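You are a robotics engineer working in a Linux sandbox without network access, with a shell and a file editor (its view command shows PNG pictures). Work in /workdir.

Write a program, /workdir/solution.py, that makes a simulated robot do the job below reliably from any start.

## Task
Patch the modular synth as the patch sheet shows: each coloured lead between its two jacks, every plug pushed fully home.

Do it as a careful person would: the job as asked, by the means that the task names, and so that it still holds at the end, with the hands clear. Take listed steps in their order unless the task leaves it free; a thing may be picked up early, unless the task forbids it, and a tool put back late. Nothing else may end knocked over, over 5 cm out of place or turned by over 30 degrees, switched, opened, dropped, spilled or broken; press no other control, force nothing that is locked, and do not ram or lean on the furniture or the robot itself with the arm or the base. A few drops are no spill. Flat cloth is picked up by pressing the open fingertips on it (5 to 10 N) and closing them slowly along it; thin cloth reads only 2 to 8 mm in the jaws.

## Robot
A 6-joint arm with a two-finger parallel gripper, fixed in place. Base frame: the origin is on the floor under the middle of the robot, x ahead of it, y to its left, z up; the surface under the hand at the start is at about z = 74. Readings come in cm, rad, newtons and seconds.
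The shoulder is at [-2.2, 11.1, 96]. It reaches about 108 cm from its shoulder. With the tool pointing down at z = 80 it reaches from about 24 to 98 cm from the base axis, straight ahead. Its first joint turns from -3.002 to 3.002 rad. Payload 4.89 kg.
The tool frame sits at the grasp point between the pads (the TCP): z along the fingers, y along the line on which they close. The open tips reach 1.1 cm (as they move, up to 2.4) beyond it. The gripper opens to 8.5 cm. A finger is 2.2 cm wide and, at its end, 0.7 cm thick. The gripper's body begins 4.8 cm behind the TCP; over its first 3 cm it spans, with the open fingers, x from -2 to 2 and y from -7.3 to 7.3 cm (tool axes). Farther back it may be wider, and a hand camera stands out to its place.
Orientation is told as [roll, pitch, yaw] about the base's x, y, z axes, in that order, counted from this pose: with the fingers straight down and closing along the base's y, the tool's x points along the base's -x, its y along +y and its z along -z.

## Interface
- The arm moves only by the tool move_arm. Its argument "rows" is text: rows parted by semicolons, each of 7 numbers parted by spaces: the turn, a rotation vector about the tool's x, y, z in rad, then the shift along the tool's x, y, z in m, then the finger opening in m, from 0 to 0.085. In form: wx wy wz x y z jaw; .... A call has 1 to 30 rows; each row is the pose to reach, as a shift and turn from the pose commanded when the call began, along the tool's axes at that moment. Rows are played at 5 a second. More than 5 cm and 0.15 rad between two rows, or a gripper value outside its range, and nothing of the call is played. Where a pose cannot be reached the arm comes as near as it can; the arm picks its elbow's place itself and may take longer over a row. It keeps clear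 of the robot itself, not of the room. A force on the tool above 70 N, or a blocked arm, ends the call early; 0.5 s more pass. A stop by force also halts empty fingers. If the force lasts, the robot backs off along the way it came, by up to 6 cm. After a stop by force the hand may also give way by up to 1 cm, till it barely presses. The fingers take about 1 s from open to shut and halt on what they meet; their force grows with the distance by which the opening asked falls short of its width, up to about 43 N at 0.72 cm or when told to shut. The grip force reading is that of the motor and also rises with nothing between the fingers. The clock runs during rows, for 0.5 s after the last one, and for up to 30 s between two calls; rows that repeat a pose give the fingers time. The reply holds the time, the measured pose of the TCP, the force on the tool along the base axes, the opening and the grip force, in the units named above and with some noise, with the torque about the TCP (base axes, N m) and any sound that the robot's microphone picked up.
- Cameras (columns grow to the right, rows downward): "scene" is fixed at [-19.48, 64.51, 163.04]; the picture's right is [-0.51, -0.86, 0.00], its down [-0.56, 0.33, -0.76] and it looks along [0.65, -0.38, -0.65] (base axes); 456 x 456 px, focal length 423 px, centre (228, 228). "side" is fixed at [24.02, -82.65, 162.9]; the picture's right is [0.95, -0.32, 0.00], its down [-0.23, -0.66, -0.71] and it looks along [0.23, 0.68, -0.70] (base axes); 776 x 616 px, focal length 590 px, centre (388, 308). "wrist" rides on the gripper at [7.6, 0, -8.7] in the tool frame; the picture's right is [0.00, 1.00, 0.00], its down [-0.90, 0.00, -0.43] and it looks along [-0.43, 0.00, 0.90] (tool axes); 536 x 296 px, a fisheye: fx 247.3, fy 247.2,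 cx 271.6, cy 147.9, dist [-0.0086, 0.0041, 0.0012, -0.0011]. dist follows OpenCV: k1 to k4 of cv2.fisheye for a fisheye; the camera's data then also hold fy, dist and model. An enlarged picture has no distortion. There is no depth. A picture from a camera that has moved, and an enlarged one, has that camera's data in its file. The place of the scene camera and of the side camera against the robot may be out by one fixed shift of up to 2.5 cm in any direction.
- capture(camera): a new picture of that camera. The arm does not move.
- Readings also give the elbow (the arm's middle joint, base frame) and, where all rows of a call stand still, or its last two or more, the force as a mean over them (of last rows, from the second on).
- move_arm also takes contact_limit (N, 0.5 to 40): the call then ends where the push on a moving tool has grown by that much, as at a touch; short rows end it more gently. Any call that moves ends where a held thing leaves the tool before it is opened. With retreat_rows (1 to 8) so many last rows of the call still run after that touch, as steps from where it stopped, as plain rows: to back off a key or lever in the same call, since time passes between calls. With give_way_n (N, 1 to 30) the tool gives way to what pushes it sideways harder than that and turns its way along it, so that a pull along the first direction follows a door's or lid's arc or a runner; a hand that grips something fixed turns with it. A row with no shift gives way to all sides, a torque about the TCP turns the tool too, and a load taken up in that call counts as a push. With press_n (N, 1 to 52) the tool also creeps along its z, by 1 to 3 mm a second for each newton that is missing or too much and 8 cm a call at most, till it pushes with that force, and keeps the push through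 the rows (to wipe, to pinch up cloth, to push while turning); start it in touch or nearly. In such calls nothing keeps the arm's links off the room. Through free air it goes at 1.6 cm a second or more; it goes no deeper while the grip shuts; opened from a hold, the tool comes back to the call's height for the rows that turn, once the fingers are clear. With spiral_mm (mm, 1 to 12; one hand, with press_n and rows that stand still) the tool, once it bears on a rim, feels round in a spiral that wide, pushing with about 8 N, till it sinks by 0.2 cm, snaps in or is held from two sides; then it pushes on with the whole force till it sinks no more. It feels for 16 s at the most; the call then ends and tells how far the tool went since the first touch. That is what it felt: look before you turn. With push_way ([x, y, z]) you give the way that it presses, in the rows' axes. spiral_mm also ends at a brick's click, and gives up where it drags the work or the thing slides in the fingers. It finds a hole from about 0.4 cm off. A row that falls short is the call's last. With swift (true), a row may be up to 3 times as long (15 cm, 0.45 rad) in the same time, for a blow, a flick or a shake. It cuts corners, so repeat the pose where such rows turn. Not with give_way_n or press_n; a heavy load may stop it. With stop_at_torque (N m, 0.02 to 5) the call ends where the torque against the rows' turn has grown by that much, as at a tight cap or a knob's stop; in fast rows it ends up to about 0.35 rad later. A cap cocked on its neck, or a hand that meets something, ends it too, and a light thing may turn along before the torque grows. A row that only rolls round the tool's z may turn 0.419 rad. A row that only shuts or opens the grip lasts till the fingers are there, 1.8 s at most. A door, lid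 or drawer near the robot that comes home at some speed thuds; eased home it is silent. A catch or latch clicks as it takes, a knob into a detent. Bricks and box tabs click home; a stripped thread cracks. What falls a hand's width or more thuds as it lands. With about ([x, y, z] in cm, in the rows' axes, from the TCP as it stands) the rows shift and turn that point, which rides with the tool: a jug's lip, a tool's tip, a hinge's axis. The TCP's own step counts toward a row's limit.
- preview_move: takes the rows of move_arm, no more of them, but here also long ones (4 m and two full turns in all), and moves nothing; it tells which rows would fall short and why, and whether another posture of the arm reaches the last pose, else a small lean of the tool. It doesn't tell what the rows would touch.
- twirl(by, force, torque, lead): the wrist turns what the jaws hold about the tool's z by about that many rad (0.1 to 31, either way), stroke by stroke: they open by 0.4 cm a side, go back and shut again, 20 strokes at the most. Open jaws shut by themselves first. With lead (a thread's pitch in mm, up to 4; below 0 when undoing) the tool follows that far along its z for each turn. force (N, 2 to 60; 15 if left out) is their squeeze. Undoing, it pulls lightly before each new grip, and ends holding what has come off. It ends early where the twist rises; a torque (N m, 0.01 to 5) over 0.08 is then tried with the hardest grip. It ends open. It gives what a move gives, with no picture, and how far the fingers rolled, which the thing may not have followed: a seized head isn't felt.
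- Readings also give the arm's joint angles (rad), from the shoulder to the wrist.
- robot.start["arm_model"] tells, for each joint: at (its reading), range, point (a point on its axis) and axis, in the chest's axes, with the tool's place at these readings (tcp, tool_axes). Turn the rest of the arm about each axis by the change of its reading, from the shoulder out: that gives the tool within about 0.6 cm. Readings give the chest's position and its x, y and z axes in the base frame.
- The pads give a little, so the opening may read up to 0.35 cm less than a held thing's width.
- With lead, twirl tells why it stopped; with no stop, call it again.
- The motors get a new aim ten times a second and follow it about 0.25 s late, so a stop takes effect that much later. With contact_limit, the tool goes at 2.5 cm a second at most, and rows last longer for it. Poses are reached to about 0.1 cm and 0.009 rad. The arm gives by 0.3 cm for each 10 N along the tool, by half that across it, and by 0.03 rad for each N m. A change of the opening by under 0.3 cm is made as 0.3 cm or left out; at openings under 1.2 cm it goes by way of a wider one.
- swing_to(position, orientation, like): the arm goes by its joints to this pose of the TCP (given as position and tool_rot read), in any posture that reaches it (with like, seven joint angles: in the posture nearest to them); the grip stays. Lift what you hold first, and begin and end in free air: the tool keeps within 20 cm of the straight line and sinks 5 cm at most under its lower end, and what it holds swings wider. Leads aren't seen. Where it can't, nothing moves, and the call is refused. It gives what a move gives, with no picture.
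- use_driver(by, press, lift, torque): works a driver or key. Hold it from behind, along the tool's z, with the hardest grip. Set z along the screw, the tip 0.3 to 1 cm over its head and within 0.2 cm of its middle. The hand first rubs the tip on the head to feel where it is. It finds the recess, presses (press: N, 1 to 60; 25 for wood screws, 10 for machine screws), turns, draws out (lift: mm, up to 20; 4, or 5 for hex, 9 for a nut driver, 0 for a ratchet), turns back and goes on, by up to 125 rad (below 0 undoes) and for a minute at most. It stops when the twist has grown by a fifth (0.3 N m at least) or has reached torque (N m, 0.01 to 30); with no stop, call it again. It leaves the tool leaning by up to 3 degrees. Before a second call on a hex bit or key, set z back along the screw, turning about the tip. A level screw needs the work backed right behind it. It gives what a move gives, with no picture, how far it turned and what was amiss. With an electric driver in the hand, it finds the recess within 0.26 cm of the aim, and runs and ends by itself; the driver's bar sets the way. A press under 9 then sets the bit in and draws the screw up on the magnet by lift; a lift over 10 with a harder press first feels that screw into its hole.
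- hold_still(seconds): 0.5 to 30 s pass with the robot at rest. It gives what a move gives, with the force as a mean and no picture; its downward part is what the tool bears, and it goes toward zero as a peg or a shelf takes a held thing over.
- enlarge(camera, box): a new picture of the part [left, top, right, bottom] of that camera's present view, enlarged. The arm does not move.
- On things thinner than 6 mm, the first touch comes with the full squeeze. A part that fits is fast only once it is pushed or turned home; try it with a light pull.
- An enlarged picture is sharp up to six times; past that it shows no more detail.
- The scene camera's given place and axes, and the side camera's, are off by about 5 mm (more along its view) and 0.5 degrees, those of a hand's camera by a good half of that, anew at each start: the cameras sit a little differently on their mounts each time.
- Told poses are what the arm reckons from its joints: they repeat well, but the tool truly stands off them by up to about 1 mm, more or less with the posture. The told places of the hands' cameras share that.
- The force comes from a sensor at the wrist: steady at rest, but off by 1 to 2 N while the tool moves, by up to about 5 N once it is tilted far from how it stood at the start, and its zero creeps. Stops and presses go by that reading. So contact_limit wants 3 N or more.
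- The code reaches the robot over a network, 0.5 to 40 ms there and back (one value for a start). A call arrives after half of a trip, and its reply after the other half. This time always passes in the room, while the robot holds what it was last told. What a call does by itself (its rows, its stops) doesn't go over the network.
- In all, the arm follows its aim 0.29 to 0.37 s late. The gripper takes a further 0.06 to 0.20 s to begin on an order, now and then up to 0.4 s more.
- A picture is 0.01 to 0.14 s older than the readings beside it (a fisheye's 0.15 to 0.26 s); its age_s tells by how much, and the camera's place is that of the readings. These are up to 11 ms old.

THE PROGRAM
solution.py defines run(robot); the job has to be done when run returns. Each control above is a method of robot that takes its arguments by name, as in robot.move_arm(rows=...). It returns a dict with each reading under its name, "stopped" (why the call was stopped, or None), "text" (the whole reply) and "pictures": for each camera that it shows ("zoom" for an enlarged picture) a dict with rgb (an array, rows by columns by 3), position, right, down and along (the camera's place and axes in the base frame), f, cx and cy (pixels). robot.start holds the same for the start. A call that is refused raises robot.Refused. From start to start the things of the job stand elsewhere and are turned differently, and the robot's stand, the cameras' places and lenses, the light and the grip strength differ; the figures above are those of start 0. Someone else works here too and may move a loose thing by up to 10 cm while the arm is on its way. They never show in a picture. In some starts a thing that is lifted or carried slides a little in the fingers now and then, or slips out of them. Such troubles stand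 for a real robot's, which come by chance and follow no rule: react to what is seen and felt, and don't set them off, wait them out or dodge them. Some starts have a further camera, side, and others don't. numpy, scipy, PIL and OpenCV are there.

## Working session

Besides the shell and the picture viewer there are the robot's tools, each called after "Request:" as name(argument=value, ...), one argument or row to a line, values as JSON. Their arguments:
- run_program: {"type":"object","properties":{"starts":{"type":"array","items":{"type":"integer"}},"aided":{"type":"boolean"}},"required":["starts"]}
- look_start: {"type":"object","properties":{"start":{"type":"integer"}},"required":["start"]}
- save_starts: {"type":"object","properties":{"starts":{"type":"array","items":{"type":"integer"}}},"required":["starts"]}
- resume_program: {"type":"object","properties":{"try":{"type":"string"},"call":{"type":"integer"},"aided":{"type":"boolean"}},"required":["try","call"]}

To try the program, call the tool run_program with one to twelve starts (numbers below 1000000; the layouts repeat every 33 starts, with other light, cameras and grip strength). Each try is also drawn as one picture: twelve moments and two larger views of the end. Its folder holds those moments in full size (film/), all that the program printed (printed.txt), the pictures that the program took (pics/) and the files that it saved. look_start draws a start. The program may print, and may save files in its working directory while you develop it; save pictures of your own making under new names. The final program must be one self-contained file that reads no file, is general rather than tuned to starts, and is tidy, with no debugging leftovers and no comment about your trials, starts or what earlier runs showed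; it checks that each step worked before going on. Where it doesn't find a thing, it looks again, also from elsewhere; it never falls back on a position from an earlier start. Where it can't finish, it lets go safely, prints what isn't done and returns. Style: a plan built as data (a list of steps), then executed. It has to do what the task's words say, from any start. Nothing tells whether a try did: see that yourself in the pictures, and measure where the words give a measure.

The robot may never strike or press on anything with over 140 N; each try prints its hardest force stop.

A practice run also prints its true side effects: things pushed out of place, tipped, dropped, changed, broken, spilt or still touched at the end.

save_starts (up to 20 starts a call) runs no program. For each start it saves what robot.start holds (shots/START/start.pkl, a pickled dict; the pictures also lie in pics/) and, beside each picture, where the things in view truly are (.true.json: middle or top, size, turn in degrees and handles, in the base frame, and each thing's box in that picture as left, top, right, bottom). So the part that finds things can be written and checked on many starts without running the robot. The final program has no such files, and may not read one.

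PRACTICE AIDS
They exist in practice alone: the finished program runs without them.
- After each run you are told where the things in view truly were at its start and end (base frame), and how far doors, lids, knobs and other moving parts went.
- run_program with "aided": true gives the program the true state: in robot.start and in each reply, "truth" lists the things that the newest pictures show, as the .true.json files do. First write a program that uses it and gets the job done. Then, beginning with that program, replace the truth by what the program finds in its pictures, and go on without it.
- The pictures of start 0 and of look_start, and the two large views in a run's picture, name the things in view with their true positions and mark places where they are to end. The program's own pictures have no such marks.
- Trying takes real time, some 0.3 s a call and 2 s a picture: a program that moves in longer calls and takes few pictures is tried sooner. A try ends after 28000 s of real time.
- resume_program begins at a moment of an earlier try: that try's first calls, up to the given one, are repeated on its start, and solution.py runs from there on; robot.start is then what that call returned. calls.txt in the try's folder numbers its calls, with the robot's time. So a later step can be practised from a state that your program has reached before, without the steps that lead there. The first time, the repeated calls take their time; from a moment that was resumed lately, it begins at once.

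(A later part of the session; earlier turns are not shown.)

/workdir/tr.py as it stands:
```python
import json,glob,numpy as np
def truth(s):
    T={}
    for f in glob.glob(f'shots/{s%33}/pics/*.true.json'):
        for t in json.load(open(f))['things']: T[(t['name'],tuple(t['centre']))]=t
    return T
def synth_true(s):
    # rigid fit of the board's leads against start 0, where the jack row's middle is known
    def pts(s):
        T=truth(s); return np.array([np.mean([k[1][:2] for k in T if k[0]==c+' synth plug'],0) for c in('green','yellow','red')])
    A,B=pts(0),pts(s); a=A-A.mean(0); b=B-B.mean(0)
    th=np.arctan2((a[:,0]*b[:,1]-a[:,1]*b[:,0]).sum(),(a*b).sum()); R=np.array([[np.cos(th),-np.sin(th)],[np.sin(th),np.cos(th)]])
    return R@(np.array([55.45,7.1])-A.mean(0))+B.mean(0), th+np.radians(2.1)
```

```bash
cd /workdir && sed -n 760,1130p solution.py
```

```text
    def look(self):
        return View(self.robot.capture(camera="wrist")["pictures"]["wrist"], self.mount)

    def zoom(self, points):
        """An enlarged picture that holds the points."""
        lens = View(self.robot.start["pictures"]["wrist"], self.mount)
        position, axes = self.first_pose
        pixels = lens.project(position + (np.asarray(points) - self.position) @ self.axes @ axes.T)
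        size = lens.rgb.shape[1::-1]
        low = np.clip(pixels.min(0), 0, np.subtract(size, 30))
        high = np.clip(pixels.max(0), low + 30, size)
        box = [int(round(value)) for value in (*low, *high)]
        picture = self.robot.enlarge(camera="wrist", box=box)["pictures"]["zoom"]
        return View(without_cast(picture, self.cast), self.mount)


FINGERTIP, FINGER_HALF_WIDTH = 2.39, 1.1
GRIP_BEHIND_FACE, GRIP_BELOW_TCP = 1.55, 2.0
APPROACH_JAW, RELEASE_JAW = 2.2, 1.6
HOVER_Z, LOW_HANG_Z, HIGH_HANG_Z = 98.0, 118.0, 127.0
BENCH_SPOTS = (-46, 0, 46)
LANE_LENGTH, LANE_END, EASY_REACH = 24.0, 40.5, 88.0
HOME_GAP = 0.045
SNAG_FORCE, EASY_PUSH, FIRM_PUSH = 8.0, 8.5, 11.5
TWIST = np.radians(12)
SLANTS = np.radians([0, 5, 10, 12.5, 15, -5, -10, -15, 17.5, 20, 22.5, 25])
PROBES = [(0, 0), (0.2, 0), (-0.2, 0), (0.05, -0.18), (0.05, 0.18), (0.42, 0), (-0.42, 0)]
STEADY, CROWDED, ATTEMPTS = 4, 100, 6

# Corners of the nearly shut gripper and of its camera, in the tool's axes.
GRIPPER = np.array([(x, sign * y, z) for sign in (-1, 0, 1) for xs, y, zs in [
    ((-1.3, 1.3), 2.0, (2.4, 0.0)), ((-2.0, 2.0), 4.2, (-2.5,)), ((-2.0, 2.0), 7.0, (-5.0, -9.0)),
    ((-4.5, 4.5), 3.5, (-8.0, -14.0)), ((7.0, 10.5), 2.5, (-6.0, -11.0))] for x in xs for z in zs])

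Grasp = namedtuple("Grasp", "position yaw lean")


class Crowded(Trouble):
    """Another lead is in the way, and had better be patched first."""


def square(centre, half):
    return [centre + [a, b, 0] for a in (-half, half) for b in (-half, half)]


def at_height(position, z):
    return np.array([position[0], position[1], z])


def grasp_at(point, yaw, lean, rise, below):
    """The pose that has the point between the pads, with the fingers' lowest corner that far below it."""
    slant = lean - rise
    depth = FINGERTIP - (below - FINGER_HALF_WIDTH * abs(np.sin(slant))) / np.cos(slant)
    return Grasp(point - depth * tool_axes(yaw, lean)[:, 2], yaw, lean)


def plug_grasp(plug, slant):
    return grasp_at(plug.at(-GRIP_BEHIND_FACE), plug.yaw, plug.rise + slant, plug.rise, 0.39)


class Patcher:
    """Finds the synth and the leads, and plugs them in."""

    def __init__(self, robot):
        self.robot, self.hand = robot, Hand(robot)
        self.panel = self.lettering = None
        self.patches = {}
        self.places = {}
        self.gaps = {}
        self.presses, self.failed_grips = Counter(), Counter()
        self.inspected, self.postponed = set(), set()
        self.grip = None
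        self.aim = 0.0

    # Looking

    def rise(self, height=HOVER_Z):
        if self.hand.position[2] < height - 0.5:
            self.hand.go(at_height(self.hand.position, height))

    def look_from(self, pose, points):
        """An enlarged picture of the points from that pose, reached from above with open fingers."""
        self.rise(min(pose[0][2], HOVER_Z))
        self.hand.jaw = OPEN
        self.hand.go(*pose, settle=STEADY)
        return self.hand.zoom(points)

    def look_down(self, target, half, yaw, height, shifts):
        """Enlarged pictures of the target from above, one for each sideways shift of the camera."""
        views = []
        for shift in sorted(shifts, key=lambda shift: -shift @ (self.hand.position - target)):
            eye = at_height(target, max(target[2] + height, 102.0)) + shift - 0.22 * height * heading(yaw)
            views.append(self.look_from((eye - tool_axes(yaw) @ CAMERA_PLACE, yaw, 0.0), square(target, half)))
        return views

    def find_synth(self):
        hand = self.hand
        views = [View(picture) for name, picture in self.robot.start["pictures"].items() if name != "wrist"]
        self.rise(HIGH_HANG_Z)
        likeliest = np.clip(bearing(synth_candidates(views, 1)[0].middle - SHOULDER), -0.85, 0.85)
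        for way, count in ((likeliest, 1), (0.0, 2), (0.8, 3), (-0.8, 4)):
            hand.go(at_height(SHOULDER + 44 * heading(way), HIGH_HANG_Z), way, 0.25)
            picture = hand.look().picture
            views.append(View(picture | {"rgb": picture["rgb"][:int(picture["cy"] + 0.14 * picture["f"])]}))
            for guess in synth_candidates(views, count):
                for distance, lean in ((36, 0.52), (42, 0.62)):
                    view = self.look_from(hand.aim_camera(guess.middle, distance, guess.yaw, lean),
                                          [guess.point(right, 0, up) for right in (-28, 0, 28) for up in (-6, 6)])
                    panel = find_jack_row(view, guess)
                    if panel and self.measure_panel(view, panel):
                        return
        raise Trouble("the synth was not found")

    def measure_panel(self, view, panel):
        """Fix the jacks' places, and the hand camera's mounting with them, from views all round."""
        hand = self.hand
        sightings = [sight_jacks(view, panel, 0.5)]
        for right, distance, turn, lean in [(-14, 22, 0, 30), (0, 22, 0, 30), (14, 22, 0, 30), (12, 20, -45, 15),
                                            (14, 17, 0, 0), (0, 17, 0, 0), (-14, 17, 0, 0), (-12, 20, 45, 15)]:
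            hand.go(*hand.aim_camera(panel.point(right, 0), distance, panel.yaw + np.radians(turn), np.radians(lean)),
                    settle=STEADY)
            view = hand.zoom([panel.point(right + aside, 0, up) for aside in (-8.5, 8.5) for up in (-1, 2)])
            sightings.append(sight_jacks(view, panel, 1.2))
            if len(sightings[-1][1]) < 2 and len(sightings) <= 4:
                return False
            panel = fit_panel(sightings, panel)[0]
        panel, mount, miss = fit_panel(sightings, panel, free_mount=True)
        for tolerance in (1.2, 0.5):
            sightings = [sight_jacks(View(picture, mount), panel, tolerance) for picture, _, _ in sightings]
            panel, mount, miss = fit_panel(sightings, panel, free_mount=True)
        if miss > 0.05 or sum(len(jacks) >= 2 for _, jacks, _ in sightings) < 7:
            return False
        self.panel, hand.mount = panel, mount
        hand.cast = colour_cast(View(sightings[0][0], mount), panel)
        self.lettering = PanelPrint([View(picture, mount) for picture, _, _ in sightings[1:4]], panel)
        return True

    def follow_panel(self, views):
        """Bring the panel's pose up to date; tells whether the views showed it."""
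        trials = (Panel(self.panel.point(0, out), self.panel.yaw) for out in (0.0, -0.7, 0.7))
        panel = next(filter(None, (self.lettering.follow(views, trial) for trial in trials)), None)
        self.panel = panel or self.panel
        return panel is not None

    def find_panel_again(self):
        last = self.panel
        for distance, right in ((34, 0), (40, -8), (40, 8)):
            view = self.look_from(self.hand.aim_camera(last.point(right, 0), distance, last.yaw, 0.5),
                                  [last.point(right + aside, 0, up) for aside in (-28, 0, 28) for up in (-6, 6)])
            panel = self.lettering.search(view, last)
            if panel:
                self.panel = panel
                return
        raise Trouble("the synth is not where it was")

    def read_sheet(self):
        panel = self.panel
        for right, up, out in ((0, 28, 0), (-10, 26, 0), (10, 26, 0), (0, 24, 10), (-20, 30, 5), (20, 30, 5)):
            for aside in (0, -12, 12):
                view = self.look_from((panel.point(right, out, up), panel.yaw, np.radians(42)),
                                      [panel.point(aside + across, -35, z) for across in (-25, 25) for z in (-5, 20)])
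                self.patches = read_patches(view, panel.right) or {}
                if len(self.patches) == len(COLOURS):
                    return
        raise Trouble("the patch sheet could not be read")

    def bench_guesses(self, right, out, turn, colours, detailed=False):
        """(score, colour, plug) for what may be loose plugs round that place on the bench, best first."""
        panel = self.panel
        centre, yaw = at_height(panel.point(right, out), BOARD_Z), panel.yaw + turn
        pose = self.hand.aim_camera(centre + 4 * heading(yaw), 46, yaw, -0.15)
        guesses = []
        for middle, half in [(corner, 14) for corner in square(centre, 12)] if detailed else [(centre, 24)]:
            view = self.look_from(pose, square(middle, half))
            guesses += [(score, colour, plug) for colour in colours
                        for score, plug in spot_plugs(view, colour, middle, 2.6 * half, BOARD_Z)
                        if self.on_bench(view, colour, plug) and has_colour([view], plug, colour)]
        return sorted(guesses, key=lambda guess: -guess[0])

    def on_bench(self, view, colour, plug):
        """Whether the view shows the bench at the plug's place, and not the synth or a plug in one of its jacks."""
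        right, out, up = self.panel.local(np.linspace(plug.middle, view.position, 80)).T
        hidden = (np.abs(right) < 22.5) & (out > -TOP_DEPTH - 0.5) & (out < 0.3) & (up < JACK_BELOW_TOP)
        for jack in self.patches[colour]:
            if self.gaps.get(jack) is not None:
                hidden |= np.linalg.norm([right - self.panel.offset(jack), out - 1.5, up], axis=0) < 1.8
        return abs(right[0]) < 80 and -30 < out[0] < 21 and not hidden.any()

    def survey(self):
        """Note roughly where each lead's plugs lie."""
        scores = dict.fromkeys(self.patches, 0.0)
        looks = [(False, right) for right in BENCH_SPOTS] + [(True, right) for right in reversed(BENCH_SPOTS)]
        for detailed, right in looks:
            unsure = [colour for colour in scores if scores[colour] < 0.35 or not detailed]
            for score, colour, plug in self.bench_guesses(right, 0, 0.0, unsure, detailed) if unsure else []:
                if score > scores[colour]:
                    scores[colour], self.places[colour] = score, self.panel.local(plug.middle)[:2]

    def close_look(self, colour, guess):
        """The plugs of that colour near the guess, and the pair of views that shows them."""
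        turn = np.clip(wrist_turn(guess.middle, guess.yaw), -2.6, 2.6)
        yaw = turn - wrist_turn(guess.middle, 0.0)
        across = unit(np.cross(UP, guess.axis))
        views = self.look_down(guess.middle, 7, yaw, 29, [6 * across, -6 * across])
        plugs = place_plugs(views, colour, guess.middle, 16)
        return plugs, views

    def find_plugs(self, colour, search):
        """Look for a lead's loose plugs where it was last seen, then from other sides, then at the places to search."""
        last = [self.places[colour]] if colour in self.places else []
        looks = [(place, turn, detailed) for places, turn, detailed in [
            (last, 0.0, False), (last, 0.0, True), (search, 0.0, False), (last, 1.2, True), (last, -1.2, True),
            (search, 0.0, True)] for place in places]
        for (right, out), turn, detailed in looks:
            guesses = self.bench_guesses(np.clip(right, -52, 52), np.clip(out, -6, 6), turn, [colour], detailed)
            tried = []
            for score, _, guess in guesses:
                new = all(np.linalg.norm(guess.middle - other) > 5 for other in tried)
                if new and score > 0.17 and len(tried) < (3 if detailed else 2):
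                    tried.append(guess.middle)
                    plugs, views = self.close_look(colour, guess)
                    if plugs:
                        self.places[colour] = self.panel.local(plugs[0].middle)[:2]
                        return plugs, views
        return [], []

    def inspect(self, jack):
        """Measure how far from home the plugs in and around that jack are; None stands for an empty jack."""
        if jack in self.inspected:
            return
        for again in (False, True):
            middle = np.clip(jack, 1, JACKS - 2)
            views = self.look_down(self.panel.jack(middle, 1.0), 7, self.panel.yaw, 20,
                                   [4 * self.panel.right, -4 * self.panel.right])
            if self.follow_panel(views):
                break
            if again:
                raise Trouble("the panel's lettering does not show")
            self.find_panel_again()
        for colour, ends in self.patches.items():
            for end in ends:
                if abs(end - middle) <= 1:
                    self.gaps[end] = jack_gap(views, colour, self.panel.jack(end), self.panel.inward)
                    self.inspected.add(end)

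    # Taking hold

    def possible(self, grasp):
        """Whether the arm reaches the grasp with the gripper clear of the synth and of the plugs in it."""
        axes = tool_axes(grasp.yaw, grasp.lean)
        corners = grasp.position + GRIPPER @ axes.T
        right, out, _ = self.panel.local(corners).T
        front = np.where(corners[:, 2] < self.panel.middle[2] + 2, 4.5, 0.7)
        hits = (np.abs(right) < 23) & (out > -TOP_DEPTH - 1.5) & (out < front) & (corners[:, 2] < SYNTH_TOP_Z - 0.1)
        hits |= (GRIPPER[:, 2] < 0) & (corners[:, 2] < BOARD_Z + 1.2)
        return (not hits.any() and abs(wrist_turn(grasp.position, grasp.yaw)) < WRIST_RANGE
                and stretch(grasp.position + 0.5 * UP, axes) < LONGEST_STRETCH)

    def crowding(self, grasp, leads, radius):
        """How many points of leads lie where the fingers come down."""
        x, y, z = ((leads - grasp.position) @ tool_axes(grasp.yaw, grasp.lean)).T
        beside = (np.abs(y) > radius + 0.3) & (np.abs(y) < APPROACH_JAW / 2 + 0.8)
        return np.sum(beside & (np.abs(x) < FINGER_HALF_WIDTH) & (z < FINGERTIP) & (z > -4))

    def choose_plug(self, plugs, views, crowded_too):
        """The plug that is easiest to take, the fingers' slant to it and whether leads lie close by; or None."""
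        options = []
        for plug in plugs:
            slants = [slant for slant in SLANTS if self.possible(plug_grasp(plug, slant))]
            if slants:
                grasp = plug_grasp(plug, slants[0])
                crowding = self.crowding(grasp, lead_points(views, None, plug.middle, 3), BARREL_RADIUS)
                if crowded_too or crowding < CROWDED:
                    cost = abs(slants[0]) + crowding / 100 + np.linalg.norm(grasp.position - SHOULDER) / 1000
                    options.append((cost, plug, slants[0], crowding >= CROWDED))
        return min(options, key=lambda option: option[0])[1:] if options else None

    def come_over(self, grasp, height, jaw=APPROACH_JAW):
        """Bring the narrowed fingers straight down to that height over the grasp."""
        self.rise()
        self.hand.jaw = jaw
        self.inspected.clear()
        position, yaw, lean = grasp
        if (self.hand.go(at_height(position, max(HOVER_Z, position[2] + height)), yaw, lean, step=3.0, settle=1)
                or self.hand.go(position + height * UP, yaw, lean, step=3.0, settle=STEADY)):
            raise Trouble("the hand met something on its way down")

    def feel_down(self, grasp, spare, lift):
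        """Lower the fingers to the grasp, or to just above what they meet first; gives how far short they stopped."""
        hand = self.hand
        position, yaw, lean = grasp
        if hand.go(position + 0.9 * UP, yaw, lean, step=1.0, contact_limit=6):
            raise Trouble("something is under the fingers")
        hand.go(position - spare * UP, yaw, lean, step=0.15, contact_limit=4)
        short = hand.position[2] - position[2]
        hand.go(position + max(short + lift, -spare / 2) * UP, yaw, lean)
        return short

    def take(self, colour, views, plug, slant, crowded):
        """Make sure from close above that the plug still lies there, and take it by its barrel."""
        self.come_over(plug_grasp(plug, slant), 6.0)
        view = self.hand.zoom(square(plug.middle, 3))
        here, matches = fit_plug([view], colour, plug)
        if matches[0] < 0.6 or not has_colour([view], here, colour):
            raise Trouble(f"the {colour} plug is no longer where it was seen")
        seen, _ = fit_plug([*views, view], colour, plug)
        if self.feel_down(plug_grasp(seen, slant), 0.3, 0.13) > (0.15 if crowded else 0.35):
            raise Crowded(f"something beside the {colour} plug is in the fingers' way")
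        self.grip_plug(seen)

    def grip_plug(self, plug):
        """Shut the fingers on the plug and note where it sits in the tool's axes."""
        hand = self.hand
        hand.set_jaw(0.0)
        self.grip = Plug((plug.face - hand.position) @ hand.axes * [1, 0, 1], plug.axis @ hand.axes * [1, 0, 1])
        if not self.holds_plug():
            raise Trouble("the fingers did not close on a plug")

    def holds_plug(self):
        return abs(self.hand.width - 2 * BARREL_RADIUS) < 0.15

    def carry(self, goals, **options):
        stopped = self.hand.through(goals, **options)
        if stopped or not self.holds_plug():
            raise Trouble(stopped or "the plug has slipped")

    def rake(self, plug):
        """Draw a plug that lies out of reach nearer, with the fingertips set down beyond it."""
        hand = self.hand
        yaw = -2.8 - wrist_turn(plug.middle, 0.0)
        beyond = 0.5 + (0.9 + abs(np.cos(yaw - plug.yaw))) / max(abs(np.sin(yaw - plug.yaw)), 0.4)
        corner = plug.at(-BARREL_LENGTH) - beyond * heading(yaw) - BARREL_RADIUS * UP
        for lean in -np.radians(np.arange(0, 55, 2)):
            position = corner - tool_axes(yaw, lean) @ [-FINGER_HALF_WIDTH, 0, FINGERTIP]
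            if stretch(position + 3 * UP, tool_axes(yaw, lean)) < LONGEST_STRETCH:
                break
        self.come_over(Grasp(position, yaw, lean), 3.0, 0.6)
        touched = hand.go(position - 0.4 * UP, yaw, lean, step=0.3, contact_limit=4)
        if hand.position[2] < position[2] + 0.5:
            position = at_height(position, hand.position[2] + (0.2 if touched else 0.6))
        else:
            position = hand.position
        distance = np.linalg.norm((corner - SHOULDER)[:2]) - EASY_REACH
        hand.through([(position + along * heading(yaw), yaw, lean) for along in (0, distance)],
                     step=1.0, contact_limit=10)
        hand.go(hand.position - 1.5 * heading(yaw) + 2 * UP, yaw, lean)

    def haul(self, colour, side):
        """Draw a lead by its cable onto the free end of the board, where its plugs can be taken."""
        hand, panel = self.hand, self.panel
        right, out = self.places[colour]
        centre = at_height(panel.point(right, out), BOARD_Z + 1)
        centre += 7 * unit(at_height(SHOULDER, centre[2]) - centre)
        yaw = bearing(centre - SHOULDER)
        views = self.look_down(centre, 19, yaw, 40, [8 * heading(yaw + turn) for turn in (1.0, -1.0, np.pi)])
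        leads = lead_points(views, None, centre, 22)
        options = []
        for middle, way in cable_pieces(lead_points(views, colour, centre, 22)):
            for yaw, lean in itertools.product((way, way + np.pi), np.radians([0, 10, 20, 30, 40])):
                grasp = grasp_at(middle, yaw, lean, 0.0, CABLE_RADIUS)
                if panel.local(middle)[1] < 19 and self.possible(grasp):
                    from_plug = np.linalg.norm(panel.local(middle)[:2] - (right, out))
                    cost = 3 * lean + self.crowding(grasp, leads, CABLE_RADIUS) / 10 - min(from_plug, 14) / 14
                    options.append((cost + abs(wrist_turn(middle, yaw)) / 10, grasp))
        if not options:
            raise Trouble(f"the {colour} lead cannot be reached")
        _, grasp = min(options, key=lambda option: option[0])
        self.come_over(grasp, 5.0)
        self.feel_down(grasp, 0.7, 0.05)
        hand.set_jaw(0.0)
```

```bash
cd /workdir && sed -n 1130,1441p solution.py
```

```text
        hand.set_jaw(0.0)
        if not 0.1 < hand.width < 1.1:
            raise Trouble("the fingers did not close on the cable")
        start = panel.local(hand.position)
        if abs(start[0]) > 32:
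            side = np.sign(start[0])
            path = [(hand.position + 4 * UP, grasp.yaw, grasp.lean)]
        else:
            path = [(at_height(hand.position, HIGH_HANG_Z), grasp.yaw, 0.0),
                    (at_height(panel.point(side * 40, -8), HIGH_HANG_Z), grasp.yaw, 0.0),
                    (at_height(panel.point(side * 40, -8), 105), grasp.yaw, 0.0)]
        rest = at_height(panel.point(side * 31, 10), BOARD_Z + FINGERTIP + 1)
        stopped = hand.through(path + [(rest + 4 * UP, grasp.yaw, 0.0), (rest, grasp.yaw, 0.0)], step=2.0)
        self.places[colour] = (side * 38, 0)
        if stopped:
            raise Trouble(stopped)
        hand.set_jaw(APPROACH_JAW)

    def let_go(self, colour, jack):
        """Lay down beside the synth whatever the fingers hold, and lift the hand clear."""
        hand, panel = self.hand, self.panel
        holding = hand.jaw == 0 and hand.width > 0.1
        right, out, up = panel.local(hand.position)
        if holding and abs(right) < 23 and out < 6 and abs(up) < 6:
            holding = not hand.nudge(-2.5 * panel.inward, rows=16, contact_limit=6)
        if holding and hand.position[2] > BOARD_Z + 4:
            side = np.sign(right if abs(right) > 23 else panel.offset(jack))
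            self.places[colour] = (side * 29, 6)
            rest = at_height(panel.point(*self.places[colour]), BOARD_Z + FINGERTIP)
            height = panel.middle[2] + 9
            hand.through([(at_height(hand.position, max(height, hand.position[2] - 10)), hand.yaw, hand.lean),
                          (at_height(rest, height), panel.yaw, 0.0), (rest + 3 * UP, panel.yaw, 0.0)],
                         contact_limit=SNAG_FORCE)
            hand.go(at_height(hand.position, rest[2]), step=0.5, contact_limit=5)
            hand.nudge(0.2 * UP)
        if hand.jaw < RELEASE_JAW:
            hand.set_jaw(RELEASE_JAW)
        self.rise()

    # Carrying and plugging

    def jack_place(self, jack, out, up=0.0, aside=0.0):
        """A point before the jack, corrected sideways by where the pins have felt the holes so far."""
        return self.panel.point(self.panel.offset(jack) + self.aim + aside, out, up)

    def jack_pose(self, jack, out, up=0.0, aside=0.0):
        """The hand's pose that has the held plug level, with its face that far out from the jack."""
        yaw, lean = self.panel.yaw, np.arcsin(self.grip.axis[2])
        return self.jack_place(jack, out, up, aside) - tool_axes(yaw, lean) @ self.grip.face, yaw, lean

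    def held_face(self):
        """Where the held plug's face is: right, out and up from the middle of the jack row."""
        return self.panel.local(self.hand.position + self.hand.axes @ self.grip.face)

    def lay_out(self, colour, jack, attempt):
        """Lift the whole lead clear, then trail its free plug out beside the synth on the way to the jack."""
        hand, panel = self.hand, self.panel
        side = np.sign(panel.offset(jack))
        right, out, _ = panel.local(hand.position)
        height = LOW_HANG_Z if side * right > 30 else HIGH_HANG_Z
        yaw = panel.yaw + side * np.pi / 4
        tangled = attempt > 0 or abs(right) < 30
        far, lane = side * min(abs(panel.offset(jack)) + LANE_LENGTH, LANE_END), (2.0, -1.0, 4.0)[attempt % 3]

        def over(right, out, z):
            return at_height(panel.point(right, out), z)

        self.carry([(hand.position + 6 * UP, hand.yaw, hand.lean),
                    (over(np.clip(right, -42, 42), np.clip(out, 0, 6), height), hand.yaw, 0.0)],
                   contact_limit=SNAG_FORCE if tangled else None)
        self.carry([(over(far, lane, height), yaw, 0.0)], step=3.0)
        self.places[colour] = (far, 6)
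        self.carry([(over(far, lane, 114), yaw, 0.0), (over(far - side * 14, lane + 2, 104), yaw, 0.0),
                    self.jack_pose(jack, 3.0, 7.0)], step=2.0)

    def bring(self, jack):
        """Carry a lead's second plug low over the row to its jack."""
        hand = self.hand
        pose = self.jack_pose(jack, 3.0, 7.0)
        clear = at_height(hand.position + 3 * unit(pose[0] - hand.position), max(pose[0][2], hand.position[2] + 3))
        self.carry([(hand.position + 3 * UP, hand.yaw, hand.lean), (clear, hand.yaw, hand.lean), pose],
                   contact_limit=SNAG_FORCE)

    def check_grip(self, colour):
        """See how the plug has shifted in the fingers."""
        hand, before = self.hand, self.grip
        view = hand.zoom([hand.position + hand.axes @ (before.at(along) + [0, aside, 0])
                          for along in (-5.2, 1.8) for aside in (-2, 2)])
        ends = plug_ends(view, colour, Plug(hand.position + hand.axes @ before.face, hand.axes @ before.axis))
        if ends is None:
            raise Trouble(f"the {colour} plug does not show between the fingers")
        eye = (view.position - hand.position) @ hand.axes
        rays = [unit((end - view.position) @ hand.axes) for end in ends if end is not None]

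        def moved(x):
            axis = Rotation.from_rotvec([0, x[2], 0]).apply(before.axis)
            return Plug(before.at(-GRIP_BEHIND_FACE) + [x[0], 0, x[1]] + GRIP_BEHIND_FACE * axis, axis)

        def misses(x):
            plug = moved(x)
            marks = [plug.face - BARREL_RADIUS * np.cross(plug.axis, [0, -1, 0]),
                     plug.at(-BARREL_LENGTH - SLEEVE_LENGTH - 0.04)]
            offsets = [np.cross(mark - eye, ray)[1] for mark, ray in zip(marks, rays)]
            return np.append(np.divide(offsets, 0.03), x / [0.15, 0.08, 0.04])

        change = least_squares(misses, np.zeros(3)).x
        self.grip = moved(change)
        if np.linalg.norm(change[:2]) > 0.8 or self.grip.face[0] > -FINGER_HALF_WIDTH + 0.4:
            raise Trouble(f"the {colour} plug has slid too far in the fingers")

    def push(self, zero, step, twisting=False):
        """One step into the jack, yielding to side loads; gives the gap left and the force against it."""
        hand, panel = self.hand, self.panel
        aside, _, lift = panel.local(panel.middle + hand.force - zero)
        shift = 0.008 * aside * panel.right + 0.014 * lift * UP + step * panel.inward
        stopped = hand.twist(shift, self.grip.face, TWIST) if twisting else hand.nudge(shift)
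        if stopped or not self.holds_plug():
            raise Trouble(stopped or "the plug has slipped")
        return self.held_face()[1], (zero - hand.force) @ panel.inward

    def insert(self, colour, jack):
        """From above the jack: find the hole with the pin, then press the plug home."""
        hand = self.hand
        right = self.panel.offset(jack)
        view = hand.zoom([self.panel.point(np.clip(right + aside, -22, 22), 0, up)
                          for aside in (-14, 14) for up in (0, 3)])
        if not self.follow_panel([view]):
            self.carry([self.jack_pose(jack, 6.0, 11.0)])
            if not self.follow_panel([hand.zoom([self.panel.point(right + aside, 0, 2) for aside in (-16, 16)])]):
                raise Trouble("the panel is not where it was")
            self.carry([self.jack_pose(jack, 3.0, 7.0)])
        self.check_grip(colour)
        self.carry([self.jack_pose(jack, 2.6, 3.0), self.jack_pose(jack, 2.3)], step=1.0, contact_limit=7)
        for up, aside in PROBES:
            self.carry([self.jack_pose(jack, 2.0, up, aside)], step=0.5)
            zero = hand.force
            gap, force = self.push(zero, 0.5)
            while gap > 0.65 and force < 7:
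                gap, force = self.push(zero, 0.25)
            if gap < 0.95:
                self.aim = np.clip((self.aim + self.held_face()[0] - right) / 2, -0.15, 0.15)
                hand.nudge(-0.02 * force * self.panel.inward)
                self.gaps[jack] = gap + 0.015 * force
                self.press(jack)
                return
            hand.nudge(-0.8 * self.panel.inward, rows=2)
        raise Trouble(f"the pin did not find jack {jack + 1}")

    def grip_in_jack(self, jack):
        """Take a fresh, square hold of the plug that sticks in the jack."""
        hand = self.hand
        plug = Plug(self.jack_place(jack, max(self.gaps[jack], 0.0)), self.panel.inward)
        grasp = Grasp(plug.at(-GRIP_BEHIND_FACE - 0.1) + (GRIP_BELOW_TCP - 0.1) * UP, self.panel.yaw, 0.0)
        if hand.jaw > 0:
            self.come_over(grasp, 4.0)
        hand.set_jaw(RELEASE_JAW)
        if hand.go(*grasp, step=1.0, turn=0.06, contact_limit=7):
            raise Trouble("something is under the fingers")
        zero = hand.force
        self.grip_plug(plug)
        return zero

    def press(self, jack):
        """Push the plug up against the panel, twisting it to and fro, as a bare push would shove the synth."""
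        hand, panel = self.hand, self.panel
        zero = self.grip_in_jack(jack)
        self.presses[jack] += 1
        gap, force = self.push(zero, 0.25)
        for _ in range(12):
            ahead = np.clip(gap + 0.05, 0.1, 0.25)
            gap, force = self.push(zero, np.clip(ahead + 0.025 * (EASY_PUSH - force), 0.05, 0.3), twisting=True)
            if gap < -0.17 or force > FIRM_PUSH + 20 * max(gap - 0.12, 0):
                break
        hand.nudge(-0.02 * force * panel.inward)
        hand.set_jaw(RELEASE_JAW)
        hand.go(hand.position + 5 * UP - 0.3 * panel.inward, step=2.0)

    def unplug(self, jack):
        """Twist the plug out of the jack and lift it above the row."""
        self.inspect(jack)
        if self.gaps[jack] is None:
            raise Trouble(f"jack {jack + 1} is empty again")
        zero = self.grip_in_jack(jack)
        gap, force = self.push(zero, -0.2)
        for _ in range(16):
            gap, force = self.push(zero, -np.clip(0.2 + 0.025 * (EASY_PUSH + force), 0.05, 0.35), twisting=True)
            if gap > PIN_LENGTH + 0.2 or force < -1.5 * FIRM_PUSH:
                break
        if gap < PIN_LENGTH or force < -5:
            raise Trouble(f"the plug sticks in jack {jack + 1}")
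        self.gaps[jack] = None
        self.carry([self.jack_pose(jack, 3.0), self.jack_pose(jack, 3.0, 3.0)], step=1.0, contact_limit=SNAG_FORCE)

    def fetch(self, colour, jack, mate, attempt):
        """Get a plug of the lead into the jack, or the lead into a better place for that."""
        half_done = self.gaps.get(mate) is not None
        search = [(self.panel.offset(mate), 6)] if half_done else [(right, 0) for right in BENCH_SPOTS]
        plugs, views = self.find_plugs(colour, search)
        choice = self.failed_grips[colour] < 2 and self.choose_plug(plugs, views, crowded_too=attempt % 2 == 0)
        self.failed_grips[colour] = self.failed_grips[colour] + 1 if choice else 0
        nearest = min(plugs, key=lambda plug: np.linalg.norm(plug.middle - SHOULDER), default=None)
        if choice:
            self.take(colour, views, *choice)
            self.failed_grips[colour] = 0
            if half_done:
                self.bring(jack)
            else:
                self.lay_out(colour, jack, attempt)
            self.insert(colour, jack)
        elif nearest and np.linalg.norm((nearest.middle - SHOULDER)[:2]) > EASY_REACH + 2:
            self.rake(nearest)
        elif half_done:
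            self.unplug(mate)
            self.lay_out(colour, mate, attempt + 1)
            self.insert(colour, mate)
        elif colour in self.places:
            self.haul(colour, np.sign(self.panel.offset(jack)))
        else:
            raise Trouble(f"the {colour} lead was not found")

    def is_home(self, jack):
        """Whether the plug sits flush; after repeated presses a hairline is put down to the measurement."""
        gap = self.gaps.get(jack)
        return gap is not None and gap <= HOME_GAP * (2 if self.presses[jack] > 2 else 1)

    def connect(self, colour, jack, mate):
        """See to it that the jack holds a plug of that colour, fully home."""
        if self.gaps.get(jack) is not None:
            self.inspect(jack)
        for attempt in range(ATTEMPTS):
            if self.is_home(jack):
                return
            try:
                if self.gaps.get(jack) is None:
                    self.fetch(colour, jack, mate, attempt)
                else:
                    self.press(jack)
            except (Trouble, self.robot.Refused) as trouble:
                print(f"{colour} lead, jack {jack + 1}: {trouble}")
                half_done = self.gaps.get(mate) is not None
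                self.let_go(colour, mate if half_done else jack)
                if isinstance(trouble, Crowded) and half_done and jack not in self.postponed:
                    self.postponed.add(jack)
                    raise
            self.inspect(jack)
        if not self.is_home(jack):
            raise Trouble("no plug is home in it")

    def withdraw(self):
        self.rise(LOW_HANG_Z)
        self.hand.set_jaw(OPEN)


Step = namedtuple("Step", "name action arguments")


def lead_order(patcher):
    """(colour, outer jack, inner jack) for each lead, so that those which lie in the others' way come first."""
    def ends(colour):
        return sorted(patcher.patches[colour], key=lambda jack: -abs(patcher.panel.offset(jack)))

    def rank(colour):
        side = np.sign(patcher.panel.offset(ends(colour)[0]))
        others = [patcher.places[other] for other in waiting if other != colour and other in patcher.places]
        right, out = patcher.places.get(colour, (50, 0))
        in_front = abs(right) < 46 and out > 5
        in_its_lane = sum(20 < side * a < 46 and b > 5 for a, b in others)
        return in_its_lane, not in_front, -abs(right) if in_front else abs(right)

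    waiting, order = list(patcher.patches), []
    while waiting:
        colour = min(waiting, key=rank)
        waiting.remove(colour)
        order.append((colour, *ends(colour)))
    return order


def patching_plan(patcher):
    return [Step(f"{colour} plug home in jack {jack + 1} from the left", patcher.connect, (colour, jack, mate))
            for colour, outer, inner in lead_order(patcher) for jack, mate in ((outer, inner), (inner, outer))]


def execute(plan, patcher, stop_at_failure=False):
    """Carry out the steps; gives those that did not work out. A crowded step waits until the next lead is in."""
    waiting, failed = list(plan), []
    while waiting and not (failed and stop_at_failure):
        step = waiting.pop(0)
        try:
            step.action(*step.arguments)
        except Crowded:
            waiting.insert(2, step)
        except (Trouble, patcher.robot.Refused) as trouble:
            print(f"{step.name}: {trouble}")
            failed.append(step)
    return failed + waiting


def run(robot):
    patcher = Patcher(robot)
    preparation = [Step("find the synth", patcher.find_synth, ()), Step("read the patch sheet", patcher.read_sheet, ()),
                   Step("look over the leads", patcher.survey, ())]
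    undone = execute(preparation, patcher, stop_at_failure=True)
    if not undone:
        plan = patching_plan(patcher)
        execute(plan, patcher)
        for _ in range(3):
            patcher.inspected.clear()
            undone = execute(sorted(plan, key=lambda step: step.arguments[1]), patcher)
            if all(step.arguments[1] in patcher.inspected for step in plan):
                break
    undone += execute([Step("lift the hand clear", patcher.withdraw, ())], patcher)
    print("Not done: " + "; ".join(step.name for step in undone) if undone else "All plugs are home.")
```

View /workdir/runs/043_start990025/film.png

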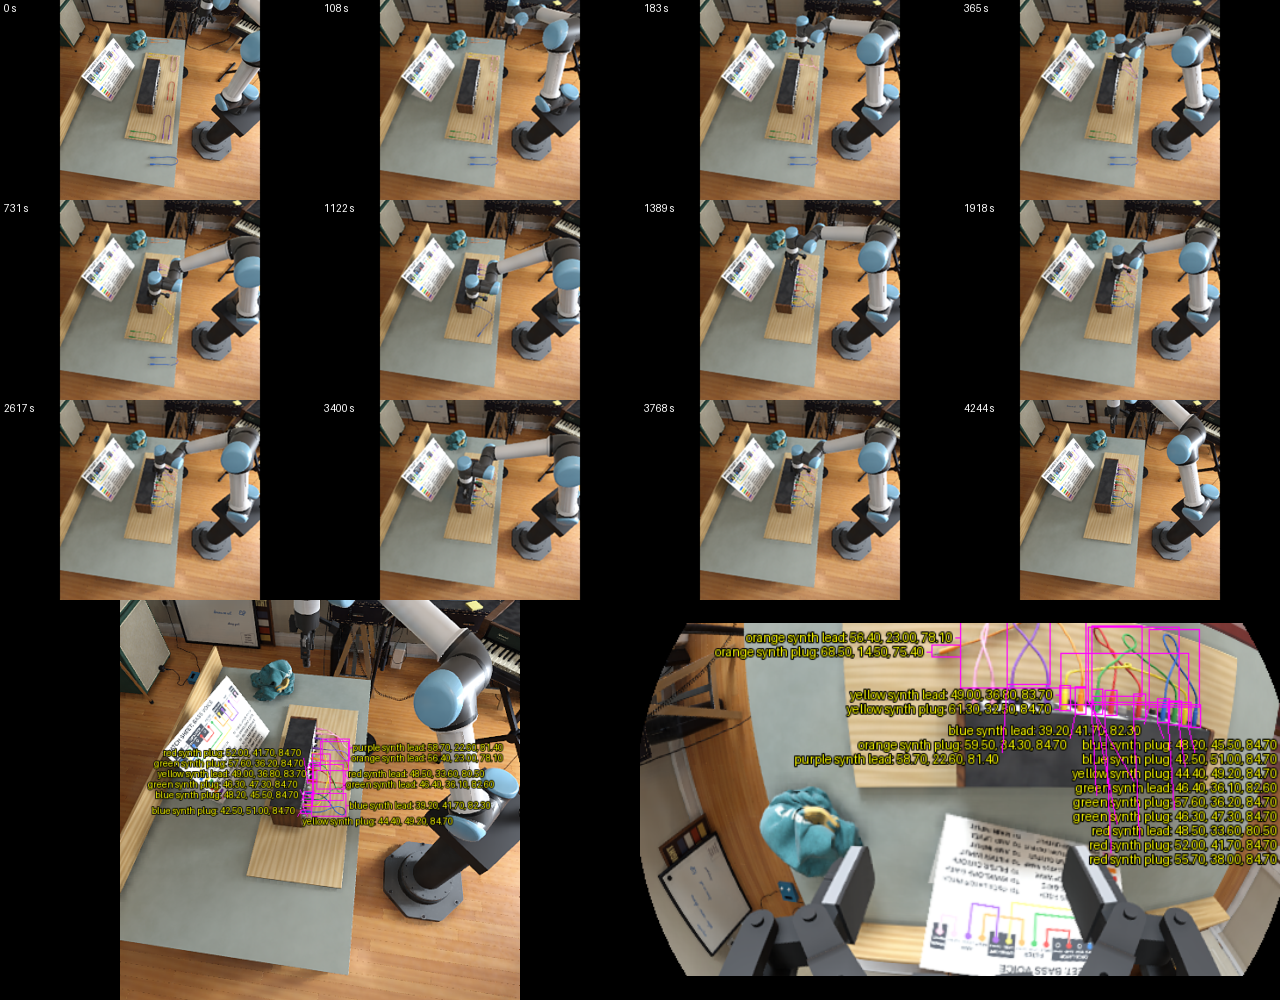

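```bash
cd /workdir && head -c 1500 runs/043_start990025/calls.txt; echo; grep -n -i -E "short|stopp|block|force" runs/043_start990025/calls.txt | cut -c1-260 | head -60; ls src; grep -n "# dev" src/*.py | cut -c1-200 | head -60; cat mk.sh resume.py devlog.py dev.py | head -150
```

```text
1 1.9 s move_arm
2 5.2 s move_arm
3 5.2 s capture
4 8.4 s move_arm
5 8.4 s enlarge
6 11.2 s move_arm
7 11.2 s enlarge
8 13.6 s move_arm
9 13.6 s enlarge
10 16.0 s move_arm
11 16.0 s enlarge
12 19.3 s move_arm
13 19.4 s enlarge
14 22.5 s move_arm
15 22.6 s enlarge
16 24.9 s move_arm
17 25.0 s enlarge
18 27.3 s move_arm
19 27.3 s enlarge
20 30.7 s move_arm
21 30.7 s enlarge
22 33.0 s move_arm
23 36.1 s move_arm
24 36.1 s enlarge
25 40.1 s move_arm
26 40.1 s enlarge
27 57.8 s move_arm
28 57.9 s enlarge
29 73.7 s move_arm
30 73.8 s enlarge
31 87.2 s move_arm
32 87.3 s enlarge
33 89.8 s move_arm
34 89.8 s enlarge
35 92.5 s move_arm
36 92.5 s enlarge
37 94.3 s move_arm
38 94.3 s enlarge
39 96.6 s move_arm
40 96.6 s enlarge
41 102.8 s move_arm
42 102.8 s enlarge
43 105.1 s move_arm
44 105.1 s enlarge
45 108.4 s move_arm
46 109.9 s move_arm
47 112.4 s move_arm
48 112.4 s enlarge
49 115.8 s move_arm
50 118.5 s move_arm
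51 119.8 s move_arm
52 121.7 s move_arm
53 125.0 s move_arm
54 130.4 s move_arm
55 135.5 s move_arm
56 135.6 s enlarge
57 135.7 s enlarge
58 139.6 s move_arm
59 140.9 s move_arm
60 142.2 s move_arm
61 143.5 s move_arm
62 144.7 s move_arm
63 146.0 s move_arm
64 147.3 s move_arm
65 148.6 s move_arm
66 150.1 s move_arm
67 151.3 s move_arm
68 153.0 s move_arm
69 154.3 s move_arm
70 158.8 s move_arm
71 163.2 s move_arm
72 167.7 s move_arm
73 172.2 s move_arm
74 176.7 s move_arm
75 177.9 s move_arm
76 179.4 s move_arm
77 181.1 s move_arm
78 182.6 s move_arm
79 184.5 s move_ar
a_geom.py
b_synth.py
c_plug.py
d_sheet.py
e_hand.py
f_job.py
src/c_plug.py:225:            plug.m = matches  # dev
src/e_hand.py:55:        if reply["stopped"] and "as was asked" not in reply["stopped"]: log("STOP", self.robot.calls, reply["stopped"][:200], self.position)  # dev
src/e_hand.py:94:                log("SHORT", self.position, position, self.reply["text"][:400])  # dev
src/f_job.py:96:                    keep("row", [view], self)  # dev
src/f_job.py:118:        log("panel", panel.middle, np.degrees(panel.yaw), miss * 10, [len(s[1]) for s in sightings])  # dev
src/f_job.py:123:        log("cast", hand.cast)  # dev
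src/f_job.py:125:        keep("ref", [View(s[0]) for s in sightings[1:4]], self)  # dev
src/f_job.py:132:        log("panel moved", panel and self.panel.local(panel.middle)[:2], panel and np.degrees(panel.yaw - self.panel.yaw))  # dev
src/f_job.py:141:            keep("again", [view], self)  # dev
src/f_job.py:156:                    log(self.patches)  # dev
src/f_job.py:158:                keep("sheet", [view], self)  # dev
src/f_job.py:169:            keep("wide", [view], self)  # dev
src/f_job.py:193:        log("survey", *[(c, scores[c], self.places[c]) for c in self.places])  # dev
src/f_job.py:201:        keep("near" + colour, views, self)  # dev
src/f_job.py:203:        log(colour, *[(self.panel.local(p.middle), np.degrees([wrap(p.yaw - self.panel.yaw), p.rise]), p.m) for p in plugs])  # dev
src/f_job.py:233:            keep("check", views, self)  # dev
src/f_job.py:244:        log("GAP", jack, *[(j, self.gaps[j]) for j in sorted(self.inspected) if abs(j - middle) <= 1 and self.gaps[j] is not None])  # dev
src/f_job.py:273:                log("option", np.degrees(slants[0]), crowding)  # dev
src/f_job.py:296:        log("pinch", bool(hand.reply["stopped"]), hand.position - position, hand.force)  # dev
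src/f_job.py:299:        log("eased", hand.position - position, hand.force)  # dev
src/f_job.py:306:        keep("last" + colour, [view], self)  # dev
src/f_job.py:311:        log("last look", matches, _, here.middle - plug.middle, seen.middle - plug.middle, np.degrees(seen.rise - plug.rise))  # dev
src/f_job.py:321:        log("width", hand.width, self.grip.face, self.grip.axis)  # dev
src/f_job.py:345:        log("rake", np.degrees(lean), touched, hand.position - position)  # dev
src/f_job.py:353:        log("raked", distance, hand.reply["stopped"]); snap("raked", self); give_up(self)  # dev
src/f_job.py:364:        keep("cable" + colour, views, self)  # dev
src/f_job.py:377:        log("haul", panel.local(grasp.position), np.degrees([wrap(grasp.yaw - panel.yaw), grasp.lean]), len(options))  # dev
src/f_job.py:381:        log("cable width", hand.width)  # dev
src/f_job.py:469:        keep("held" + colour, [view], self)  # dev
src/f_job.py:488:        log("slip", change[:2], np.degrees(change[2]), len(rays))  # dev
src/f_job.py:501:        trace(self.held_face()[1], panel.local(panel.middle + hand.force - zero))  # dev
src/f_job.py:510:        keep("pre", [view], self)  # dev
src/f_job.py:524:            log("enter", up, traced())  # dev
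src/f_job.py:526:                log("felt", self.aim, self.held_face()[0] - right, self.held_face()[2])  # dev
src/f_job.py:560:        log("press", jack, traced())  # dev
src/f_job.py:576:        log("unplug", jack, traced())  # dev
src/f_job.py:628:                log("TROUBLE", colour, jack, trouble); snap("trouble", self); give_up(self)  # dev
src/f_job.py:683:            log("FAILED", step.name, trouble)  # dev
src/f_job.py:701:        final(patcher)  # dev
cat src/*.py devlog.py > solution.py
# python3 resume.py RUN KEPTINDEX bodyfile : builds solution.py that restores the state and runs the body
exec(open('dev.py').read())
import base64,zlib,os
run_,i=sys.argv[1],int(sys.argv[2]); cache=f'mine/state_{run_}_{i}.pkl'
if not os.path.exists(cache):
    K=kept(run_); r=[k for k in K if k['name']=='ref'][-1]; k=K[i]
    s=int(run_.split('start')[1]); f=sorted(glob.glob(f'runs/{run_}/pics/*_wrist.json'))[0]; lens=json.load(open(f))
    sc=glob.glob(f'runs/{run_}/pics/000_scene.json') or glob.glob(f'shots/{s}/pics/*scene.json'); sc=json.load(open(sc[0]))
    st=dict(panel=(k['panel'][0].tolist(),float(k['panel'][1])),mount=k['mount'].tolist(),image=PanelPrint(r['V'],r['P']).image.astype(np.float16).tolist(),lens=lens,scene=sc,
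      gaps={a:(None if b is None else float(b)) for a,b in k.get('gaps',{}).items()},places={a:[float(x) for x in b] for a,b in k.get('places',{}).items()},jaw=k.get('jaw',8.5),grip=k['grip'] and [g.tolist() for g in k['grip']])
    pickle.dump(st,open(cache,'wb'))
st=pickle.load(open(cache,'rb'))
code=''.join(open(f).read() for f in sorted(glob.glob('src/*.py')))+open('devlog.py').read()
code+=f'''
import base64,zlib
STATE=pickle.loads(zlib.decompress(base64.b64decode({base64.b64encode(zlib.compress(pickle.dumps(st)))!r})))
def _run(robot):
    st=STATE; robot.start=dict(robot.start); robot.start['pictures']=dict(wrist=robot.capture(camera='wrist')['pictures']['wrist'],scene=robot.capture(camera='scene')['pictures']['scene'])
    job=Patcher(robot); hand=job.hand; job.panel=Panel(*st['panel']); hand.mount=np.array(st['mount']); hand.jaw=st['jaw']
    hand.lean=np.arcsin(np.clip(-hand.axes[2,0],-1,1))
    job.lettering=PanelPrint.__new__(PanelPrint); job.lettering.image=np.array(st['image'],np.float32); job.gaps=st['gaps']; job.places=st['places']; job.grip=st['grip'] and Plug(*st['grip'])
    job.patches={{'blue': [0, 3], 'yellow': [1, 10], 'green': [2, 8], 'red': [5, 7], 'orange': [9, 12], 'purple': [11, 13], 'pink': [14, 15]}}
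    body(job,hand)
'''+open(sys.argv[3]).read()
open('solution.py','w').write(code)


import pickle
KEPT = []; TRACE = []
def _fmt(x):
    if isinstance(x, (np.ndarray, list, tuple)): return "[" + " ".join(_fmt(v) for v in x) + "]"
    return f"{x:.2f}" if isinstance(x, (float, np.floating)) else str(x)
def log(*a):
    open("log.txt", "a").write(" ".join(_fmt(x) for x in a) + "\n")
def trace(gap, f): TRACE.append(f"{gap:.2f}:{f[0]:.0f},{f[1]:.1f},{f[2]:.0f}")
def traced():
    t = " ".join(TRACE); TRACE.clear(); return t
def keep(name, views, job):
    p = job.panel
    pics = [dict(v.picture, rgb=cv2.imencode(".png", v.rgb)[1]) for v in views]
    KEPT.append(dict(name=name, pics=pics, panel=p and (p.middle, p.yaw), mount=job.hand.mount, pose=(job.hand.position, job.hand.axes),
                     grip=job.grip and (job.grip.face, job.grip.axis), gaps=dict(job.gaps), places=dict(job.places), jaw=job.hand.jaw))
    log("#", len(KEPT) - 1, name, job.hand.reply["clock"], "call", job.robot.calls)
def snap(name, job, R=50):
    P = job.panel.point(0, 5, 0); v = View(job.robot.start["pictures"]["scene"]); uv = v.project(P)
    r = R * v.focal[0] / np.linalg.norm(P - v.position); h, w = v.rgb.shape[:2]
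    box = [int(max(uv[0] - r, 0)), int(max(uv[1] - r, 0)), int(min(uv[0] + r, w)), int(min(uv[1] + r, h))]
    keep(name, [View(job.robot.enlarge(camera="scene", box=box)["pictures"]["zoom"])], job)
def final(job):
    log("FINAL", *[(j, job.gaps[j]) for j in sorted(job.gaps)])
    keep("end", [job.look_from(job.hand.aim_camera(job.panel.point(0, 5), 36, job.panel.yaw, -0.1), square(job.panel.point(0, 5), 22))], job)
class GiveUp(Exception): pass
TROUBLES = []
def give_up(job):
    TROUBLES.append(1)
    if len(TROUBLES) >= 14 or job.hand.reply["clock"] > 2600: raise GiveUp
class Counted:
    def __init__(self, robot): self.robot, self.calls, self.start, self.Refused = robot, 0, robot.start, robot.Refused
    def __getattr__(self, name):
        def call(**k):
            r = getattr(self.robot, name)(**k); self.calls += 1; return r
        return call
_run = run
def run(robot):
    try: _run(Counted(robot))
    except GiveUp: print('gave up (dev)')
    finally: pickle.dump(KEPT, open("kept.pkl", "wb"))
import pickle,glob,json,sys
for _f in sorted(glob.glob('src/*.py')): exec(compile(open(_f).read(),_f,'exec'))
from tr import *
def load(f):
    d=json.load(open(f.replace('.png','.json'))); d['rgb']=cv2.imread(f)[:,:,::-1].copy()
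    for k in ('position','right','down','along'): d[k]=np.array(d[k])
    return d
def mont(ims,n,S=None,name='mine/a.jpg',labels=None):
    S=S or min(536,1600//n); out=[]
    for i,im in enumerate(ims):
        if im.ndim==2: im=cv2.cvtColor((np.clip(im,0,1)*255).astype(np.uint8) if im.dtype!=np.uint8 else im,cv2.COLOR_GRAY2RGB)
        s=S/max(im.shape[:2]); im=cv2.resize(im[:,:,::-1],None,fx=s,fy=s,interpolation=cv2.INTER_AREA)
        o=np.zeros((S,S,3),np.uint8); o[:im.shape[0],:im.shape[1]]=im[:S,:S]
        if labels: cv2.putText(o,str(labels[i]),(3,14),0,0.5,(255,0,255),2)
        out.append(o)
    while len(out)%n: out.append(out[0]*0)
    cv2.imwrite(name,np.vstack([np.hstack(out[i:i+n]) for i in range(0,len(out),n)]),[1,90])
def kept(pat):
    K=pickle.load(open(sorted(glob.glob(f'runs/{pat}*/kept.pkl'))[0],'rb'))
    for k in K:
        for p in k['pics']:
            if p['rgb'].ndim<3: p['rgb']=cv2.imdecode(p['rgb'],1)
        k['V']=[View(p,k['mount']) for p in k['pics']]; k['P']=k['panel'] and Panel(*k['panel'])
    return K
```

```bash
cd /workdir && ls runs/043_start990008/ && grep -n -i -E "stopp|force" runs/043_start990008/calls.txt | cut -c1-300 | head; ls runs/043_start990025/pics | head -20; ls runs/043_start990025/pics | wc -l; df -h . | tail -1; cat k.py m.py mont.py | head -120
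```

```text
calls.txt
film
film.png
pics
printed.txt
solution.py
000_scene.json
000_scene.png
000_side.json
000_side.png
000_wrist.json
000_wrist.png
004_wrist.json
004_wrist.png
006_zoom.json
006_zoom.png
009_zoom.json
009_zoom.png
011_zoom.json
011_zoom.png
013_zoom.json
013_zoom.png
016_zoom.json
016_zoom.png
018_zoom.json
018_zoom.png
788
/dev/vda        252G  8.4G   73G  11% /
exec(open('dev.py').read())
K=kept(sys.argv[1]); n=int(sys.argv[2]); ims=[];L=[]
for i,k in enumerate(K):
    if any(a==str(i) or (not a.isdigit() and k['name'].startswith(a)) for a in sys.argv[3:]):
        for p in k['pics']: ims.append(p['rgb']); L.append(f"{i} {k['name']}")
mont(ims,n,labels=L)
# python3 m.py NCOLS run:idx,idx run:idx ...
exec(open('dev.py').read())
ims=[];L=[]
for a in sys.argv[2:]:
    r,ix=a.split(':'); K=kept(r)
    for i in ix.split(','):
        k=K[int(i)]
        for p in k['pics']: ims.append(p['rgb']); L.append(f"{r[-2:]} {i} {k['name']}")
mont(ims,int(sys.argv[1]),labels=L)
import pickle, numpy as np, cv2, json
for cam in ['scene','side']:
  for b in range(3):
    ims=[]
    for s in range(b*12,b*12+12):
        d=pickle.load(open(f'shots/{s}/start.pkl','rb'))
        if cam in d['pictures']:
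            im=d['pictures'][cam]['rgb'][:,:,::-1].copy()
        else: im=np.zeros((456,456,3),np.uint8)
        im=cv2.resize(im,(456,456) if cam=='scene' else (500,400),interpolation=cv2.INTER_AREA)
        cv2.putText(im,str(s),(5,25),0,0.9,(0,255,255),2)
        ims.append(im)
    cv2.imwrite(f'mine/m_{cam}_{b}.jpg',np.vstack([np.hstack(ims[i*4:i*4+4]) for i in range(3)]),[1,88])
for s in range(36):
    d=pickle.load(open(f'shots/{s}/start.pkl','rb'))
    print(s,d['position'],d['tool_rot'],d['chest position'],{k:(v['rgb'].shape[:2],np.round(v['position'],0).tolist(),v['f']) for k,v in d['pictures'].items()})
```

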